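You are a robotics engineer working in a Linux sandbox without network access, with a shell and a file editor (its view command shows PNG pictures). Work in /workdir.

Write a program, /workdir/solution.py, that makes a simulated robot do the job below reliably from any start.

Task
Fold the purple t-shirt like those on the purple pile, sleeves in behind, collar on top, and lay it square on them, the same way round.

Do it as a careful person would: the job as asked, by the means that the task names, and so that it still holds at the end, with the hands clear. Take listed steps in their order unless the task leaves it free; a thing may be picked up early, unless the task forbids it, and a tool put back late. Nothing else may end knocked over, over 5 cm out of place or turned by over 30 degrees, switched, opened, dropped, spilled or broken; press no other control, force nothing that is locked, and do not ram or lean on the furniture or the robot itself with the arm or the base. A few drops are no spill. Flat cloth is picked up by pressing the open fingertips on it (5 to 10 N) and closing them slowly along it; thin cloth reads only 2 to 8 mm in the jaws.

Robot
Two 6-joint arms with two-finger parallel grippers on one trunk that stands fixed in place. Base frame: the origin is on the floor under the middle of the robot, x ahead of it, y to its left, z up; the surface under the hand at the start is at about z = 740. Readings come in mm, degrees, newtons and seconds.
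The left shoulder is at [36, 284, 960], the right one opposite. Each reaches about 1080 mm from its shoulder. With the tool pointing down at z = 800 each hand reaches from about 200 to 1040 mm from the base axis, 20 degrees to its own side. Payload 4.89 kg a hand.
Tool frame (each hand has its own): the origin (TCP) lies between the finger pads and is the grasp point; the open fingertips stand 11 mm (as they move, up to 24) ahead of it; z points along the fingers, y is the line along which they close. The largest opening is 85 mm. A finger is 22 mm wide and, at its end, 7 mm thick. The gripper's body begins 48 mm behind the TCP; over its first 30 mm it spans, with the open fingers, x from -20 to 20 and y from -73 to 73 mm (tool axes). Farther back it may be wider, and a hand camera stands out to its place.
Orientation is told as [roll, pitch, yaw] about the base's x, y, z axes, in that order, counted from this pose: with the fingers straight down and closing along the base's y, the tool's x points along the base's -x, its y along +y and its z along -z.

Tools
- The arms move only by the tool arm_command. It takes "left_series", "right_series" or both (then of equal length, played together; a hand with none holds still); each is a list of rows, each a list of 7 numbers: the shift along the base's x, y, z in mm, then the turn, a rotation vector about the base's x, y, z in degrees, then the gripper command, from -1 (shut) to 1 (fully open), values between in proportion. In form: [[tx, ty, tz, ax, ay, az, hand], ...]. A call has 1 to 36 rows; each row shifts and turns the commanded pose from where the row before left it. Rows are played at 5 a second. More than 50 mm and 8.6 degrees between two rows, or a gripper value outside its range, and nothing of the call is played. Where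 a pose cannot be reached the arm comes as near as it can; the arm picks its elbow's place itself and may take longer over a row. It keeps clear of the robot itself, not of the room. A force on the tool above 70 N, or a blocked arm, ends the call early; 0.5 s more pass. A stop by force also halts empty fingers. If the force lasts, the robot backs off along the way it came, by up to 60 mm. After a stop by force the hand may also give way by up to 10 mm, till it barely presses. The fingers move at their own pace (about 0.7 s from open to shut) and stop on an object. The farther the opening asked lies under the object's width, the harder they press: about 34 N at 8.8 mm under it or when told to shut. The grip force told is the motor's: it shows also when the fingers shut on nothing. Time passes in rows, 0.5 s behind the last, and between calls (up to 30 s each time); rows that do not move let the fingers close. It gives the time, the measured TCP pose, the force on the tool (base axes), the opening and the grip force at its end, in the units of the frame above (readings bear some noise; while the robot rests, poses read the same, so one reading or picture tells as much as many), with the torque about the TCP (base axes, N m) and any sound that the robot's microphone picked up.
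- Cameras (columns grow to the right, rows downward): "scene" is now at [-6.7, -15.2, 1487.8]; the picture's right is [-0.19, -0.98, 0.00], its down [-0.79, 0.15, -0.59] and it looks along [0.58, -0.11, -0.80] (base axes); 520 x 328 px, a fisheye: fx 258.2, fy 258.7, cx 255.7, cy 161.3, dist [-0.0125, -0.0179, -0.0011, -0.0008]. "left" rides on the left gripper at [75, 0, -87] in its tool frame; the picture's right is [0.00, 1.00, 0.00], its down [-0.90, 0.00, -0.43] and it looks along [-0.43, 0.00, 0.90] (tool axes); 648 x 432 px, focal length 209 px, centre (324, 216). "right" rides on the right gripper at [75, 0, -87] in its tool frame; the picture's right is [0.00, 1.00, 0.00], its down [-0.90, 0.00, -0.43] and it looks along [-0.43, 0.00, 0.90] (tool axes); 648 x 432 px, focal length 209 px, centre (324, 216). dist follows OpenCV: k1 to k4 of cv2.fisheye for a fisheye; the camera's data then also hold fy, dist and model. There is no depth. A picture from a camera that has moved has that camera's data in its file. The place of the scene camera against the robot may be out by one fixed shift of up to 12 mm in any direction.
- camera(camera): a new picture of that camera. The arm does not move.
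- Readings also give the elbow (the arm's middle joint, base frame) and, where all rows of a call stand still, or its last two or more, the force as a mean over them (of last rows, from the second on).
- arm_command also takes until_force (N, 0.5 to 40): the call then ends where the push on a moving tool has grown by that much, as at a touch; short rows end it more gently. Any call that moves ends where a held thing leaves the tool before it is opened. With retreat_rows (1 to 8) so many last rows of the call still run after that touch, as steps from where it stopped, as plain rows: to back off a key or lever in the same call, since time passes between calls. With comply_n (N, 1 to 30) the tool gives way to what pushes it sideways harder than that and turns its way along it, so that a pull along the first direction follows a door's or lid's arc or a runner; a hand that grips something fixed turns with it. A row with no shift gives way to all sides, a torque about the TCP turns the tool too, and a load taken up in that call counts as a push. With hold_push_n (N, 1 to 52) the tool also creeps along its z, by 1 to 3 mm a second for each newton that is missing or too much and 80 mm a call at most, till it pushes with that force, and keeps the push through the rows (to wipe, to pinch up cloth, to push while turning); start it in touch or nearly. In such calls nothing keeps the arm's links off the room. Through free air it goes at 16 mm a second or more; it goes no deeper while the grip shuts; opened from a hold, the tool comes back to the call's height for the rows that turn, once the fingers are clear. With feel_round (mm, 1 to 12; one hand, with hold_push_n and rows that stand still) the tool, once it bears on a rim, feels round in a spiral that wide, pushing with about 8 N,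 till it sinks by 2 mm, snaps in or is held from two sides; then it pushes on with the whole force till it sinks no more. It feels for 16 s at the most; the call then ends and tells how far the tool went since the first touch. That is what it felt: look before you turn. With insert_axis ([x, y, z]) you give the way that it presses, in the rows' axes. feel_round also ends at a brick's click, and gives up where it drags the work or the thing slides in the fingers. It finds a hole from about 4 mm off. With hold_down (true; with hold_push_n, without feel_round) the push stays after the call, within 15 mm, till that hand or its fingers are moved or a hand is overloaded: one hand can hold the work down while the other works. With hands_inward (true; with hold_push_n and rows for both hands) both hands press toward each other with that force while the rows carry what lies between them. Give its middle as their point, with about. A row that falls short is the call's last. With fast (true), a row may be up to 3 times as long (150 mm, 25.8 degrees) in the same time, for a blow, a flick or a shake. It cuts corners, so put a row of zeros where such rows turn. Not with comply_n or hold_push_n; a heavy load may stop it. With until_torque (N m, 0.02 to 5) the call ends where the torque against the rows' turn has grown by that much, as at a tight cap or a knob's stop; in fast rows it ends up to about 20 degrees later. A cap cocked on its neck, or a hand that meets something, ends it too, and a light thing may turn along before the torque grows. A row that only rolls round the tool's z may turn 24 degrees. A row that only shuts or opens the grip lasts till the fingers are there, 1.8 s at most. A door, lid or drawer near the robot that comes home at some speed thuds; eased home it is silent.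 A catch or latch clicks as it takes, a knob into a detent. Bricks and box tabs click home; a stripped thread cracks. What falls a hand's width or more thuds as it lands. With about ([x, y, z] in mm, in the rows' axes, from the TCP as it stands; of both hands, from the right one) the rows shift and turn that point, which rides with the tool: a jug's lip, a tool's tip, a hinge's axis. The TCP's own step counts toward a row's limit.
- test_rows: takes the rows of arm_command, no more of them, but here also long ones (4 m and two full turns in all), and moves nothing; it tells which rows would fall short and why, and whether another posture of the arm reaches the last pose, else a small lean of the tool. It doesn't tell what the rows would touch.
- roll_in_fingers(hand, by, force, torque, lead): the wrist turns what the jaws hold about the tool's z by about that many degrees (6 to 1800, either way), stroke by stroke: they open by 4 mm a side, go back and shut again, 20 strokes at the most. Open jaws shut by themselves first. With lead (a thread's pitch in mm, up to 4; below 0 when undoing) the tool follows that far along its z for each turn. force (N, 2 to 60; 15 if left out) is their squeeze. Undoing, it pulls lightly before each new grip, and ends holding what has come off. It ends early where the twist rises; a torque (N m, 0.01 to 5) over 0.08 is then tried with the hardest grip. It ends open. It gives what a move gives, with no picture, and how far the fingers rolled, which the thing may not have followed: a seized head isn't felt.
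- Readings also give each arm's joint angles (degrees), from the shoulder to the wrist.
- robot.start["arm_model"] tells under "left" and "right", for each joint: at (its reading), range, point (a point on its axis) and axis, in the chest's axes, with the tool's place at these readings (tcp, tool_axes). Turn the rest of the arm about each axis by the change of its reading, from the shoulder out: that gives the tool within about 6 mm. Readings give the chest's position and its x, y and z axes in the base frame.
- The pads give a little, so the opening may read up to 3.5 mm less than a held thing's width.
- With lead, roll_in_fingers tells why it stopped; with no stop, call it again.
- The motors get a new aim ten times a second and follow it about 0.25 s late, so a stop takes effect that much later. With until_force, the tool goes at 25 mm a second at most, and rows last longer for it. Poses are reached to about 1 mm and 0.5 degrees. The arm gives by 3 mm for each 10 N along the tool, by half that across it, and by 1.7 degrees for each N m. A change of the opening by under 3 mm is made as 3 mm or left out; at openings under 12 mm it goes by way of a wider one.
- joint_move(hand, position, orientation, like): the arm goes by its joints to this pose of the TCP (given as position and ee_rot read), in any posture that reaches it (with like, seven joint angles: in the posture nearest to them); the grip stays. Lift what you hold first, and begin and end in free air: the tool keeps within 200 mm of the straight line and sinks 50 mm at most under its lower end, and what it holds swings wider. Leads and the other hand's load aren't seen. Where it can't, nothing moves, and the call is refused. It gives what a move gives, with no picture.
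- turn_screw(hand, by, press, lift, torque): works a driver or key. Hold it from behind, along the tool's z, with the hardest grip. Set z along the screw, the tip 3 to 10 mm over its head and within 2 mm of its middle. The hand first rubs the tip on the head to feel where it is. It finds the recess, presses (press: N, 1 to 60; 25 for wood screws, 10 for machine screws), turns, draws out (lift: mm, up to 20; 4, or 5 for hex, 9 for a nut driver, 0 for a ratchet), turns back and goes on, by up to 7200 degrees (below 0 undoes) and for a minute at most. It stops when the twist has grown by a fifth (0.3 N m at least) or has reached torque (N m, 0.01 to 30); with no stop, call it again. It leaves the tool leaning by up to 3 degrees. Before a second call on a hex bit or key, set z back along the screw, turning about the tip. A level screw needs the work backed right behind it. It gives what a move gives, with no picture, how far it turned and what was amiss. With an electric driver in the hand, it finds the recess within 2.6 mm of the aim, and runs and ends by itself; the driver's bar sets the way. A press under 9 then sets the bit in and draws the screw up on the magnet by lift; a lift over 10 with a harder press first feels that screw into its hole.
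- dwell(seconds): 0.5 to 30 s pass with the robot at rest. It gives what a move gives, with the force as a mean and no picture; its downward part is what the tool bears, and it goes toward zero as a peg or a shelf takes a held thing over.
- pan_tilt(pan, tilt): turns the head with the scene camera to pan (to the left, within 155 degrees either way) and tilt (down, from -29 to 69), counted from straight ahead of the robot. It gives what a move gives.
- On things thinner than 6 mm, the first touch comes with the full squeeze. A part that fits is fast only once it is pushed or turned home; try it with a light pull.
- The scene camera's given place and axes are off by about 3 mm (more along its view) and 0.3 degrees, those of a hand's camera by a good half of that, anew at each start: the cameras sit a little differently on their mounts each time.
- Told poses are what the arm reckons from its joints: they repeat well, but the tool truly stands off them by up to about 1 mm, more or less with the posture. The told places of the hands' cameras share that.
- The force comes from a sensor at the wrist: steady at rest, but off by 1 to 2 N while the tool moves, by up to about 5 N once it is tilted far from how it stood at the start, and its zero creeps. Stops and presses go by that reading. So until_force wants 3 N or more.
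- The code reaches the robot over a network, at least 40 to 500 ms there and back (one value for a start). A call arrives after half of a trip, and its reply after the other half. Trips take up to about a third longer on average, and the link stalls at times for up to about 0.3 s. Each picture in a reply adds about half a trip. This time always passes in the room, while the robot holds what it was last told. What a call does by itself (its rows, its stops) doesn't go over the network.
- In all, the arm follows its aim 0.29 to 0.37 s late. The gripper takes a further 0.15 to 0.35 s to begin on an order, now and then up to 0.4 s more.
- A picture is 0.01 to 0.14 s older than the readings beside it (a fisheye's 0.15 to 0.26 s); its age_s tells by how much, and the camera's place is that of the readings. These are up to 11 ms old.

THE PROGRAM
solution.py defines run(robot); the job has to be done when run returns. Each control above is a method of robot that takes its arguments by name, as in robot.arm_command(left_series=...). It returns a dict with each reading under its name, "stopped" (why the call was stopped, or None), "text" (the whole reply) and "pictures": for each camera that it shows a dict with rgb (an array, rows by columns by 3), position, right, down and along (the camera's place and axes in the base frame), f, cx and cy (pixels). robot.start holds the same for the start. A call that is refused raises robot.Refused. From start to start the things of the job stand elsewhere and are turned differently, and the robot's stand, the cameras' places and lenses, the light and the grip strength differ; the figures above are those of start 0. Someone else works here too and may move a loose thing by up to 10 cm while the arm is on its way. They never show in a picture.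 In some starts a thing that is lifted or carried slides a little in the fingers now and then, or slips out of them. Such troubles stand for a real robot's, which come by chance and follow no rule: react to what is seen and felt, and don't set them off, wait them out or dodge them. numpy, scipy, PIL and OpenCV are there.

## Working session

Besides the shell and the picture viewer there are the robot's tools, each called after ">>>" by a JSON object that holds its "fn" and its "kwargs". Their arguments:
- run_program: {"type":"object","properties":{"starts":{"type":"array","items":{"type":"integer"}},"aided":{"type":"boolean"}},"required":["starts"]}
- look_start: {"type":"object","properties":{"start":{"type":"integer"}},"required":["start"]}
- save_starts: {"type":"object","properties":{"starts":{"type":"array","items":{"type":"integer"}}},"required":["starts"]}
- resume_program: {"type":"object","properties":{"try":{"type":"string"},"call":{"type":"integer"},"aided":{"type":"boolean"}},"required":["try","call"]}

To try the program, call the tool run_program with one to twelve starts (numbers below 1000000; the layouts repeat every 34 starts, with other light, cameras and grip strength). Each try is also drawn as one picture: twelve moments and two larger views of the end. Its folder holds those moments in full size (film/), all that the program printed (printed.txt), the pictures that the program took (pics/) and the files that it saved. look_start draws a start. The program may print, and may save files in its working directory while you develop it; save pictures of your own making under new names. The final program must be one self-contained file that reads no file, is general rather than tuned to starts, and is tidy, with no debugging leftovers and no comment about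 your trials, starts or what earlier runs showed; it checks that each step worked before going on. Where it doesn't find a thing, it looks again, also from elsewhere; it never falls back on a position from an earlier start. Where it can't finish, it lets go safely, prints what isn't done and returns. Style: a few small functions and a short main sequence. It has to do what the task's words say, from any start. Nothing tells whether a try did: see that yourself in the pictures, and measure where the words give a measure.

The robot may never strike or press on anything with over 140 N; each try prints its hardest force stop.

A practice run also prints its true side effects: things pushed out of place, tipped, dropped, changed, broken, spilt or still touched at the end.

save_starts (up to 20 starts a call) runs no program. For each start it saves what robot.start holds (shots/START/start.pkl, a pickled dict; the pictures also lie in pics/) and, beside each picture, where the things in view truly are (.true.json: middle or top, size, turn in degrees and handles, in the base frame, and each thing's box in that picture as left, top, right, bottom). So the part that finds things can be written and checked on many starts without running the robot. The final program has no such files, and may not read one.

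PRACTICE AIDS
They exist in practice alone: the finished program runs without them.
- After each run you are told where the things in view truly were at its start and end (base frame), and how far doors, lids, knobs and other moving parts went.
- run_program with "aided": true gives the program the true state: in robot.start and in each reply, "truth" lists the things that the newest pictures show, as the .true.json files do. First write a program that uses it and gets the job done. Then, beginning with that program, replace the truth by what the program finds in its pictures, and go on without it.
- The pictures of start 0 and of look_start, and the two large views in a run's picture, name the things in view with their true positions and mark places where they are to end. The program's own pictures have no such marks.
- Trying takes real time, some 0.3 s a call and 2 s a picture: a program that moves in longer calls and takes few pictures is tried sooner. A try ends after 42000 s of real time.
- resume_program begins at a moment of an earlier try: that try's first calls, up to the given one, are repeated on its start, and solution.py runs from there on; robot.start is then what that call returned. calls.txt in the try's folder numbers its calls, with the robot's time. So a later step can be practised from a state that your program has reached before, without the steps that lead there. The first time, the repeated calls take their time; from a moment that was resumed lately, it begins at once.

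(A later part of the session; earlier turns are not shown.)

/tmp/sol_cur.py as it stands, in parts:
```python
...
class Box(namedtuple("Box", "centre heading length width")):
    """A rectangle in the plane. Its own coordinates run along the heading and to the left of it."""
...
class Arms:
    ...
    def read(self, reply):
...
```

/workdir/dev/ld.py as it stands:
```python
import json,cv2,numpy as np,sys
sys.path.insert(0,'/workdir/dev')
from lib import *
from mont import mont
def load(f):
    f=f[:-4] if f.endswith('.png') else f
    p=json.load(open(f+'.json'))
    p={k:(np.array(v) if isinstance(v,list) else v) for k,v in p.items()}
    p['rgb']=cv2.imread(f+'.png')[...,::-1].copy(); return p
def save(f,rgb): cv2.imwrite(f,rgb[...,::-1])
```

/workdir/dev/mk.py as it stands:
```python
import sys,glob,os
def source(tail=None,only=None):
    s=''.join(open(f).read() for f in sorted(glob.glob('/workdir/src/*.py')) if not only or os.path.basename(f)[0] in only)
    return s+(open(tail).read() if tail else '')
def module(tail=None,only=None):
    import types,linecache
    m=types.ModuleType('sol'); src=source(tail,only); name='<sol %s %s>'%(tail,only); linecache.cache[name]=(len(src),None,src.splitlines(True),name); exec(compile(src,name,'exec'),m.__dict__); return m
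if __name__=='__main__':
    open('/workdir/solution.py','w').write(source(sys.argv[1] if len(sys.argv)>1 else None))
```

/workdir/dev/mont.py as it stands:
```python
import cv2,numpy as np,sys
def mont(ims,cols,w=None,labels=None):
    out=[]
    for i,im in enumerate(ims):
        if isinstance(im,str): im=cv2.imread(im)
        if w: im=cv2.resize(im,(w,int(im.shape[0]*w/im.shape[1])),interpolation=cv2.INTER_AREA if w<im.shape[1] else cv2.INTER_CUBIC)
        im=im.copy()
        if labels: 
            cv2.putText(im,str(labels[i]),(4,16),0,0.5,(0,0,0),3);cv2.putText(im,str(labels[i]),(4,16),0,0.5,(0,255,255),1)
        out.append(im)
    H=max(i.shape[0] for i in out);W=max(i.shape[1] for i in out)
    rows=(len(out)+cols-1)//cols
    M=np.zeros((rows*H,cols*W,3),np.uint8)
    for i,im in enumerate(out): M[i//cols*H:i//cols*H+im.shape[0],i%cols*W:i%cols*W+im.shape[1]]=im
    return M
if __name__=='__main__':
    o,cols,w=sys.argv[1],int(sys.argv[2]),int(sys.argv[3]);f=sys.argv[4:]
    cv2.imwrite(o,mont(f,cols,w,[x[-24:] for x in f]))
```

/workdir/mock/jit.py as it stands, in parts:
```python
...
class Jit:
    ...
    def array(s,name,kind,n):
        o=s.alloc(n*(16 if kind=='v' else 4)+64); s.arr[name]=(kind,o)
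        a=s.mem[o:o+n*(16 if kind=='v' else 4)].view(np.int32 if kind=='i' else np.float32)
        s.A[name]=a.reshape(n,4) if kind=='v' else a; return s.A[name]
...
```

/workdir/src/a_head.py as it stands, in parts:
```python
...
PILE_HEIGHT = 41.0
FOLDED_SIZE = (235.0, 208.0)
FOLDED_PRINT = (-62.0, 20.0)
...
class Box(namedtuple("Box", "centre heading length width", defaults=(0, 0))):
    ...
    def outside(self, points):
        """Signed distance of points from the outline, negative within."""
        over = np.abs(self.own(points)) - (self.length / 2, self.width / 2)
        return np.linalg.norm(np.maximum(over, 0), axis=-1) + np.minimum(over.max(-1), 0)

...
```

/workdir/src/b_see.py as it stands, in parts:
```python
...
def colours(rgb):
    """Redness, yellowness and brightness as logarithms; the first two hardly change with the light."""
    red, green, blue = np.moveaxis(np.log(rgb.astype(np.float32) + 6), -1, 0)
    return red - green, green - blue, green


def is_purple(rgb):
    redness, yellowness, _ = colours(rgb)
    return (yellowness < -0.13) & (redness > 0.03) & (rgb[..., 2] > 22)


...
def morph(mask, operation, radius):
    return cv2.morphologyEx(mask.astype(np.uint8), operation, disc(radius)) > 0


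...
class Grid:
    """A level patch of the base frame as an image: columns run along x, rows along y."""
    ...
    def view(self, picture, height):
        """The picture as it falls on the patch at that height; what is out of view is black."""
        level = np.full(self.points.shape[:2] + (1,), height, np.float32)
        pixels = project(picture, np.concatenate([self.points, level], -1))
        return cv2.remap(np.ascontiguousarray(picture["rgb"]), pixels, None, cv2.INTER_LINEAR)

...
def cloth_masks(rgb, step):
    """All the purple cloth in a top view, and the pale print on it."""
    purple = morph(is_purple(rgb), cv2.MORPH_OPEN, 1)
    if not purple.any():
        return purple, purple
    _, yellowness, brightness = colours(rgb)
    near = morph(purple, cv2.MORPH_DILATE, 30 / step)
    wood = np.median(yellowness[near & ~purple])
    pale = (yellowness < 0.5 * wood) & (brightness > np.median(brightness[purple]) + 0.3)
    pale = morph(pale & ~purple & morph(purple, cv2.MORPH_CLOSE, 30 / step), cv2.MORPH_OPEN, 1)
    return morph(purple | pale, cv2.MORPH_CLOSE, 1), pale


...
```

View /tmp/m.png

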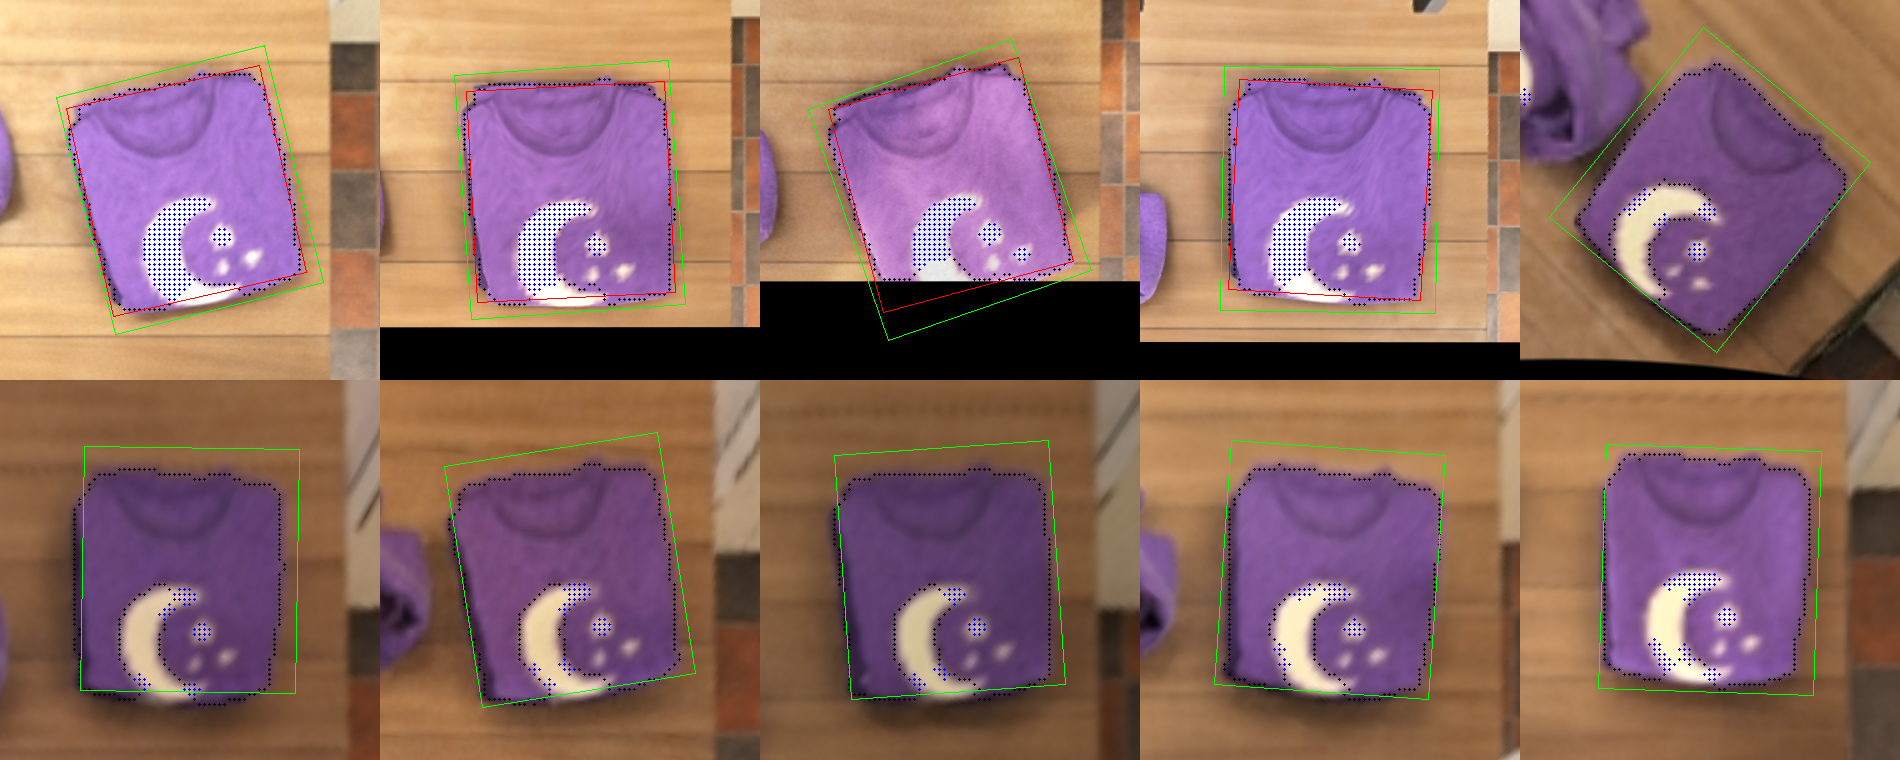

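```bash
cd /workdir; cat > /tmp/a.py <<'E'
import sys,pickle,json,time,glob;sys.path[:0]=['/workdir/dev','/workdir/mock']
from ld import *
import mk; S=mk.module(only='abc')
for n in range(36):
  o=[]
  for k in('scene','right'):
    st=pickle.load(open('/workdir/shots/%d/start.pkl'%n,'rb')); T=json.load(open('/workdir/shots/%d/pics/000_scene.true.json'%n))['things']
    P=sorted([t for t in T if t['name'].startswith('folded')],key=lambda t:-t['centre'][2])[0]; tr=S.Box(np.array(P['centre'][:2]),P['yaw']+90,244,215)
    g=S.Grid(tr.centre,190,2.5); v=g.view(st['pictures'][k],781); r,y,b=S.colours(v); pur=S.is_purple(v); d=tr.outside(g.points)
    pr=S.morph((d<-25)&~pur&(v[...,0]>60),cv2.MORPH_ERODE,2); wd=(d>10)&(d<40)&~pur&(v[...,0]>20)
    f=lambda m:'%.2f %.2f %.2f'%tuple(np.median(c[m]) if m.any() else 0 for c in(r,y,b))
    o.append('print %s | wood %s | pur %s'%(f(pr),f(wd),f(pur)))
  print(n,'  ||  '.join(o))
E
python3 /tmp/a.py
```

```text
0 print 0.06 0.14 5.51 | wood 0.30 0.39 4.81 | pur 0.37 -0.51 4.50  ||  print 0.00 0.00 5.56 | wood 0.22 0.33 5.22 | pur 0.34 -0.54 4.84
1 print 0.07 0.18 5.44 | wood 0.30 0.38 4.76 | pur 0.38 -0.49 4.38  ||  print 0.02 0.10 5.51 | wood 0.28 0.40 4.98 | pur 0.38 -0.50 4.60
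2 print 0.03 0.17 5.53 | wood 0.32 0.42 4.98 | pur 0.41 -0.49 4.57  ||  print 0.00 0.06 5.56 | wood 0.26 0.38 5.14 | pur 0.39 -0.52 4.73
3 print 0.12 0.18 4.75 | wood 0.30 0.35 3.93 | pur 0.29 -0.42 3.74  ||  print 0.00 0.00 5.56 | wood 0.28 0.33 5.13 | pur 0.37 -0.50 4.82
4 print 0.07 0.11 5.47 | wood 0.37 0.39 4.70 | pur 0.46 -0.51 4.51  ||  print 0.00 0.00 5.47 | wood 0.26 0.31 5.03 | pur 0.39 -0.46 4.82
5 print 0.12 0.18 5.31 | wood 0.35 0.38 4.53 | pur 0.40 -0.54 4.23  ||  print 0.00 0.00 5.56 | wood 0.23 0.29 5.14 | pur 0.35 -0.58 4.73
6 print 0.02 0.11 5.53 | wood 0.24 0.34 4.90 | pur 0.31 -0.50 4.58  ||  print 0.00 0.04 5.56 | wood 0.24 0.33 5.13 | pur 0.36 -0.53 4.70
7 print 0.09 0.17 5.42 | wood 0.34 0.40 4.69 | pur 0.39 -0.46 4.41  ||  print 0.00 0.05 5.49 | wood 0.27 0.37 5.03 | pur 0.40 -0.52 4.65
8 print 0.12 0.22 5.37 | wood 0.36 0.43 4.64 | pur 0.44 -0.48 4.32  ||  print 0.00 0.00 5.56 | wood 0.27 0.37 5.20 | pur 0.40 -0.49 4.79
9 print 0.03 0.17 5.46 | wood 0.25 0.39 4.76 | pur 0.32 -0.51 4.44  ||  print 0.00 0.00 5.56 | wood 0.22 0.34 5.25 | pur 0.35 -0.48 4.88
10 print 0.05 0.12 5.50 | wood 0.29 0.37 4.85 | pur 0.37 -0.53 4.54  ||  print 0.03 0.08 5.48 | wood 0.25 0.37 5.06 | pur 0.39 -0.51 4.64
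11 print 0.05 0.10 5.50 | wood 0.31 0.36 4.86 | pur 0.38 -0.53 4.55  ||  print -0.01 0.02 5.51 | wood 0.22 0.29 5.09 | pur 0.35 -0.57 4.66
12 print 0.00 0.00 5.56 | wood 0.21 0.34 5.05 | pur 0.25 -0.51 4.74  ||  print -0.05 0.01 5.50 | wood 0.15 0.30 5.08 | pur 0.26 -0.55 4.67
13 print 0.01 0.09 5.51 | wood 0.24 0.37 4.95 | pur 0.34 -0.49 4.62  ||  print 0.02 0.04 5.53 | wood 0.22 0.35 5.18 | pur 0.37 -0.46 4.80
14 print 0.10 0.17 5.42 | wood 0.33 0.41 4.64 | pur 0.36 -0.43 4.42  ||  print 0.00 0.00 5.56 | wood 0.19 0.35 5.23 | pur 0.28 -0.45 4.95
15 print 0.04 0.13 5.52 | wood 0.29 0.37 4.84 | pur 0.37 -0.51 4.57  ||  print 0.02 0.05 5.54 | wood 0.23 0.33 5.16 | pur 0.37 -0.49 4.79
16 print 0.00 0.07 5.56 | wood 0.25 0.41 5.06 | pur 0.32 -0.45 4.72  ||  print 0.03 0.01 5.47 | wood 0.22 0.35 5.16 | pur 0.37 -0.46 4.78
17 print 0.09 0.20 5.29 | wood 0.33 0.39 4.48 | pur 0.38 -0.52 4.17  ||  print 0.02 0.11 5.54 | wood 0.31 0.39 5.02 | pur 0.43 -0.53 4.57
18 print 0.03 0.11 5.49 | wood 0.27 0.40 4.89 | pur 0.34 -0.48 4.57  ||  print 0.01 0.06 5.55 | wood 0.24 0.36 5.18 | pur 0.38 -0.50 4.74
19 print 0.07 0.12 5.45 | wood 0.31 0.34 4.91 | pur 0.41 -0.54 4.48  ||  print 0.00 0.01 5.56 | wood 0.26 0.27 5.12 | pur 0.39 -0.61 4.68
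20 print 0.00 0.06 5.56 | wood 0.25 0.35 4.97 | pur 0.30 -0.48 4.70  ||  print 0.00 0.00 5.56 | wood 0.20 0.31 5.26 | pur 0.32 -0.46 4.93
21 print 0.02 0.07 5.47 | wood 0.30 0.40 4.93 | pur 0.37 -0.44 4.66  ||  print 0.00 0.05 5.41 | wood 0.25 0.36 5.02 | pur 0.39 -0.45 4.67
22 print 0.07 0.17 5.49 | wood 0.31 0.39 4.74 | pur 0.37 -0.51 4.47  ||  print 0.02 0.10 5.52 | wood 0.26 0.36 4.98 | pur 0.38 -0.56 4.55
23 print 0.00 0.04 5.56 | wood 0.25 0.33 5.07 | pur 0.35 -0.49 4.63  ||  print 0.00 0.00 5.56 | wood 0.23 0.35 5.21 | pur 0.36 -0.50 4.77
24 print 0.00 0.08 5.56 | wood 0.26 0.41 4.98 | pur 0.32 -0.46 4.68  ||  print 0.00 0.02 5.56 | wood 0.23 0.37 5.25 | pur 0.36 -0.47 4.83
25 print 0.03 0.10 5.53 | wood 0.28 0.37 4.87 | pur 0.36 -0.52 4.60  ||  print 0.00 0.00 0.00 | wood 0.26 0.36 5.09 | pur 0.37 -0.51 4.72
26 print 0.01 0.10 5.51 | wood 0.26 0.37 4.86 | pur 0.34 -0.52 4.57  ||  print 0.00 0.00 0.00 | wood 0.23 0.33 5.16 | pur 0.36 -0.53 4.76
27 print 0.07 0.14 5.46 | wood 0.30 0.39 4.87 | pur 0.37 -0.48 4.51  ||  print 0.00 0.00 5.56 | wood 0.18 0.29 5.20 | pur 0.31 -0.57 4.80
28 print 0.02 0.14 5.54 | wood 0.26 0.33 4.90 | pur 0.33 -0.53 4.53  ||  print 0.03 0.08 5.53 | wood 0.25 0.27 5.02 | pur 0.36 -0.60 4.56
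29 print 0.03 0.17 5.53 | wood 0.32 0.37 4.82 | pur 0.40 -0.52 4.51  ||  print -0.02 0.03 5.46 | wood 0.24 0.35 4.90 | pur 0.35 -0.55 4.61
30 print 0.01 0.09 5.55 | wood 0.27 0.36 4.96 | pur 0.34 -0.52 4.62  ||  print 0.00 0.00 5.56 | wood 0.21 0.32 5.29 | pur 0.34 -0.53 4.86
31 print 0.01 0.12 5.55 | wood 0.34 0.44 4.91 | pur 0.38 -0.43 4.66  ||  print -0.02 0.01 5.56 | wood 0.19 0.36 5.19 | pur 0.32 -0.50 4.80
32 print 0.02 0.10 5.51 | wood 0.26 0.35 4.90 | pur 0.34 -0.50 4.56  ||  print 0.00 0.06 5.56 | wood 0.22 0.39 5.23 | pur 0.35 -0.42 4.84
33 print 0.00 0.04 5.56 | wood 0.26 0.43 5.11 | pur 0.34 -0.43 4.80  ||  print 0.01 0.04 5.51 | wood 0.20 0.37 5.18 | pur 0.35 -0.46 4.78
34 print 0.03 0.09 5.48 | wood 0.26 0.29 4.79 | pur 0.32 -0.59 4.52  ||  print 0.00 0.00 5.56 | wood 0.20 0.22 5.21 | pur 0.32 -0.57 4.86
35 print 0.03 0.09 5.53 | wood 0.27 0.35 4.97 | pur 0.35 -0.48 4.57  ||  print 0.01 0.07 5.47 | wood 0.22 0.37 5.11 | pur 0.36 -0.46 4.67
```

```bash
cd /workdir; python3 - <<'E'
s=open('src/b_see.py').read()
s=s.replace('''    _, yellowness, brightness = colours(rgb)
    near = morph(purple, cv2.MORPH_DILATE, 30 / step)
    wood = np.median(yellowness[near & ~purple])
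    pale = (yellowness < 0.5 * wood) & (brightness > np.median(brightness[purple]) + 0.3)
    pale = morph(pale & ~purple & morph(purple, cv2.MORPH_CLOSE, 30 / step), cv2.MORPH_OPEN, 1)
''','''    redness, _, brightness = colours(rgb)
    pale = (redness < np.median(redness[purple]) - 0.2) & (brightness > np.median(brightness[purple]) + 0.4)
    pale = morph(pale & ~purple & morph(purple, cv2.MORPH_CLOSE, 36 / step), cv2.MORPH_OPEN, 1)
''')
open('src/b_see.py','w').write(s)
s=open('src/a_head.py').read()
s=s.replace("FOLDED_SIZE = (235.0, 208.0)","FOLDED_SIZE = (215.0, 200.0)")
open('src/a_head.py','w').write(s)
E
python3 dev/piles.py; rm -f /tmp/m.png; python3 dev/fits.py
```

```text
0 [-13.  14.] -1  215x206          [0. 3.] -1  212x198              [14. 24.] -1  204x219            0.3
1 [-6. -8.] -1  217x198            [ 4. -1.] -3  212x201            -                                0.2
2 [-15.  18.] 1  208x201           [-2. -1.] -1  212x199            -                                0.2
3 -                                [-11.   1.] -1  214x198          -                                0.1
4 [-9.  8.] -2  215x208            [ 4. -2.] -4  211x198            -                                0.2
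5 [-16.  11.] -1  220x199          [ 0. -0.] -2  210x193            -                                0.2
6 [-22.  -0.] -2  216x199          [ 5. -5.] -3  215x196            [-11.   0.] -2  221x205          0.3
7 [-15.  13.] -1  217x199          [-2. -5.] -2  210x193            [-8. 16.] -1  209x223            0.3
8 [-12.   4.] -1  218x204          [0. 3.] -1  209x195              [12. 21.] -1  200x218            0.3
9 [-13.   5.] -1  218x202          [-3.  1.] -2  211x200            -                                0.2
10 [-1. 15.] -1  214x205            [2. 2.] -3  204x193              -                                0.2
11 [5. 1.] -1  220x210              -                                -                                0.1
12 [-24.  19.] -1  222x202          [-5. -2.] -1  212x194            -                                0.2
13 [-18. -12.] -1  211x194          [ 6. -4.] -0  204x194            [-13.  37.] 4  206x167           0.3
14 [-17.   3.] -1  220x201          [-10.   8.] 0  215x182           [-14.  18.] 1  209x219           0.3
15 [-16.  14.] -1  221x203          [ 5. -1.] -2  211x195            [ 7. 20.] -1  201x218            0.3
16 [-6. -3.] -2  219x196            [-4.  1.] -1  212x197            [-1. 26.] 1  205x212             0.3
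17 [-14.   6.] -1  219x205          [ 2. -3.] -2  207x192            [ 2. 22.] 1  206x221             0.3
18 [-11.   6.] -1  216x199          [ 4. -4.] -1  209x191            [ 3. 16.] 0  201x224             0.3
19 [-12.   5.] -1  217x197          [-1. -3.] -3  217x197            -                                0.2
20 [-16.   9.] -2  223x201          [-10.   0.] -2  209x193          -                                0.2
21 [-19.   3.] -1  218x204          [-4.  2.] -2  210x193            -                                0.2
22 [-12.  -3.] -1  214x202          [5. 2.] -1  207x195              [ 5. 22.] -1  204x212            0.3
23 [-11. -15.] -2  210x198          [18.  7.] -2  192x181            -                                0.3
24 [-1. -4.] -2  219x206            [ 6. -3.] -3  211x193            [-3. 16.] -1  209x217            0.3
25 [-5. -2.] -2  217x204            -                                -                                0.1
26 [-1. 12.] -2  220x202            -                                [-1. 23.] -1  205x203            0.2
27 [-16.   2.] -1  219x201          [-1. -3.] -2  212x195            [-6. 13.] -2  212x223            0.3
28 [  3. -10.] -2  220x200          [5. 1.] -3  216x197              [-22.   7.] -2  219x200          0.3
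29 [-0.  6.] -1  216x201            [2. 4.] -1  212x197              -                                0.2
30 [0. 1.] -1  218x206              [4. 0.] -2  209x193              -                                0.2
31 [-19.   9.] -2  220x202          [ 1. -2.] -2  209x191            [-4. 22.] -0  201x217            0.3
32 [-17.   9.] -2  217x197          [-7. -1.] -2  209x193            [-11.  11.] -1  210x208          0.3
33 [-23.   9.] -0  215x204          [10. -3.] -2  195x196            [ 4. 21.] -1  203x221            0.3
34 [-12.  -1.] -1  220x211          [6. 0.] -3  204x198              -                                0.2
35 [-14.   4.] -2  217x200          [11. -4.] 1  198x196             -                                0.2
0.09141206741333008
```

```bash
cd /workdir; python3 - <<'E'
import pickle,numpy as np
st=pickle.load(open('shots/0/start.pkl','rb'))
for h in('left','right'):
    m=st['arm_model'][h]
    print(h,{k:v for k,v in m.items() if k!='joints'} if isinstance(m,dict) else '')
    for j in (m['joints'] if isinstance(m,dict) and 'joints' in m else m): print('  ',j)
print([k for k in st])
E
grep -h "stopped\|short" runs/007_*/printed.txt | sed 's/.*) stopped/stopped/' | cut -c1-100 | sort | uniq -c | sort -rn | head; head -c 1500 runs/007_start0/calls.txt
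```

```text
left {'at': [10.05, 0.76, 0.0, 96.78, 97.5, 90.07, 10.09], 'range': [[-170.0, 170.0], [-95.0, 112.0], [0.0, 0.0], [2.0, 164.0], [-66.0, 273.0], [-170.0, 170.0], [-175.0, 175.0]], 'point': [[60.0, 420.0, 0.0], [35.9, 284.1, 0.0], [35.9, 284.1, 0.0], [64.4, 412.1, 425.0], [447.0, 344.3, 373.5], [424.8, 219.2, 373.5], [523.2, 201.9, 273.4]], 'axis': [[0.0, 0.0, -1.0], [0.1745, 0.9847, 0.0], [0.0, 0.0, 0.0], [0.1745, 0.9847, 0.0], [-0.1745, -0.9847, 0.0], [0.9847, -0.1745, -0.0008], [0.0005, -0.0013, 1.0]], 'slides': [False, False, False, False, False, False, False], 'tcp': [523.2, 202.1, 131.3], 'tool_axes': [[-1.0, -0.0007, 0.0005], [-0.0007, 1.0, 0.0013], [-0.0005, 0.0013, -1.0]]}
   at
   range
   point
   axis
   slides
   tcp
   tool_axes
right {'at': [5.63, -3.86, 0.0, 99.34, 95.45, 89.98, 5.69], 'range': [[-170.0, 170.0], [-95.0, 112.0], [0.0, 0.0], [2.0, 164.0], [-66.0, 273.0], [-170.0, 170.0], [-175.0, 175.0]], 'point': [[60.0, -420.0, 0.0], [46.5, -282.7, 0.0], [46.5, -282.7, 0.0], [30.9, -415.8, 424.0], [419.2, -377.5, 386.6], [406.7, -251.2, 386.6], [506.2, -241.3, 286.5]], 'axis': [[0.0, 0.0, 1.0], [-0.0981, 0.9952, 0.0], [0.0, 0.0, 0.0], [-0.0981, 0.9952, 0.0], [0.0981, -0.9952, 0.0], [-0.9952, -0.0981, 0.0005], [-0.0006, 0.0004, -1.0]], 'slides': [False, False, False, False, False, False, False], 'tcp': [506.1, -241.3, 144.5], 'tool_axes': [[-1.0, 0.001, 0.0006], [0.001, 1.0, 0.0004], [-0.0006, 0.0004, -1.0]]}
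   at
   range
   point
   axis
   slides
   tcp
   tool_axes
['stopped', 'text', 'clock', 'left_position', 'left_ee_rot', 'left_contact_force', 'left_ft_torque', 'left_opening', 'left_gripper_force', 'left_joint angles', 'left_elbow', 'right_position', 'right_ee_rot', 'right_contact_force', 'right_ft_torque', 'right_opening', 'right_gripper_force', 'right_joint angles', 'right_elbow', 'chest position', 'chest axes', 'head pan, tilt', 'pictures', 'arm_model']
      7 stopped in row 2 (right hand): the force on the tool changed by as much as was asked; the 
      6 stopped in row 3 (right hand): the force on the tool changed by as much as was asked; the 
      5 stopped in row 2 (left hand): the force on the tool changed by as much as was asked; the c
      4 stopped in row 3 (left hand): the force on the tool changed by as much as was asked; the c
      3 stopped in row 4 (right hand): the force on the tool changed by as much as was asked; the 
      2 stopped in row 4 (left hand): the force on the tool changed by as much as was asked; the c
      1 stopped in row 5 (left hand): the force on the tool changed by as much as was asked; the c
      1 stopped in row 2 (right hand): the force on the tool changed by as much as was asked (hand
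      1 stopped in row 2 (left hand): the held thing left the tool; the commanded pose is now the 
      1 stopped in row 14 (right hand): the held thing left the tool; the commanded pose is now th
1 1.7 s pan_tilt
2 5.3 s arm_command
3 5.8 s camera
4 6.3 s camera
5 10.0 s arm_command
6 13.8 s arm_command
7 21.9 s arm_command
8 25.7 s arm_command
9 29.5 s arm_command
10 33.0 s arm_command
11 33.5 s camera
12 34.1 s camera
13 36.6 s arm_command
14 39.6 s arm_command
15 43.7 s arm_command
16 45.8 s arm_command
17 46.2 s camera
18 50.0 s arm_command
19 52.8 s arm_command
20 54.4 s arm_command
21 57.5 s arm_command
22 57.9 s camera
23 58.6 s camera
24 59.1 s camera
25 63.7 s arm_command
26 71.5 s arm_command
27 75.9 s arm_command
28 77.5 s arm_command
29 77.9 s camera
30 78.6 s camera
31 84.8 s arm_command
32 86.7 s arm_command
33 88.3 s arm_command
34 92.0 s arm_command
35 92.4 s camera
36 93.0 s camera
37 93.6 s camera
38 99.3 s arm_command
39 106.5 s arm_command
40 110.4 s arm_command
41 114.6 s arm_command
42 115.0 s camera
43 115.6 s camera
44 122.0 s arm_command
45 124.9 s arm_command
46 126.5 s arm_command
47 130.8 s arm_command
48 131.2 s camera
49 131.8 s camera
50 132.3 s camera
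```

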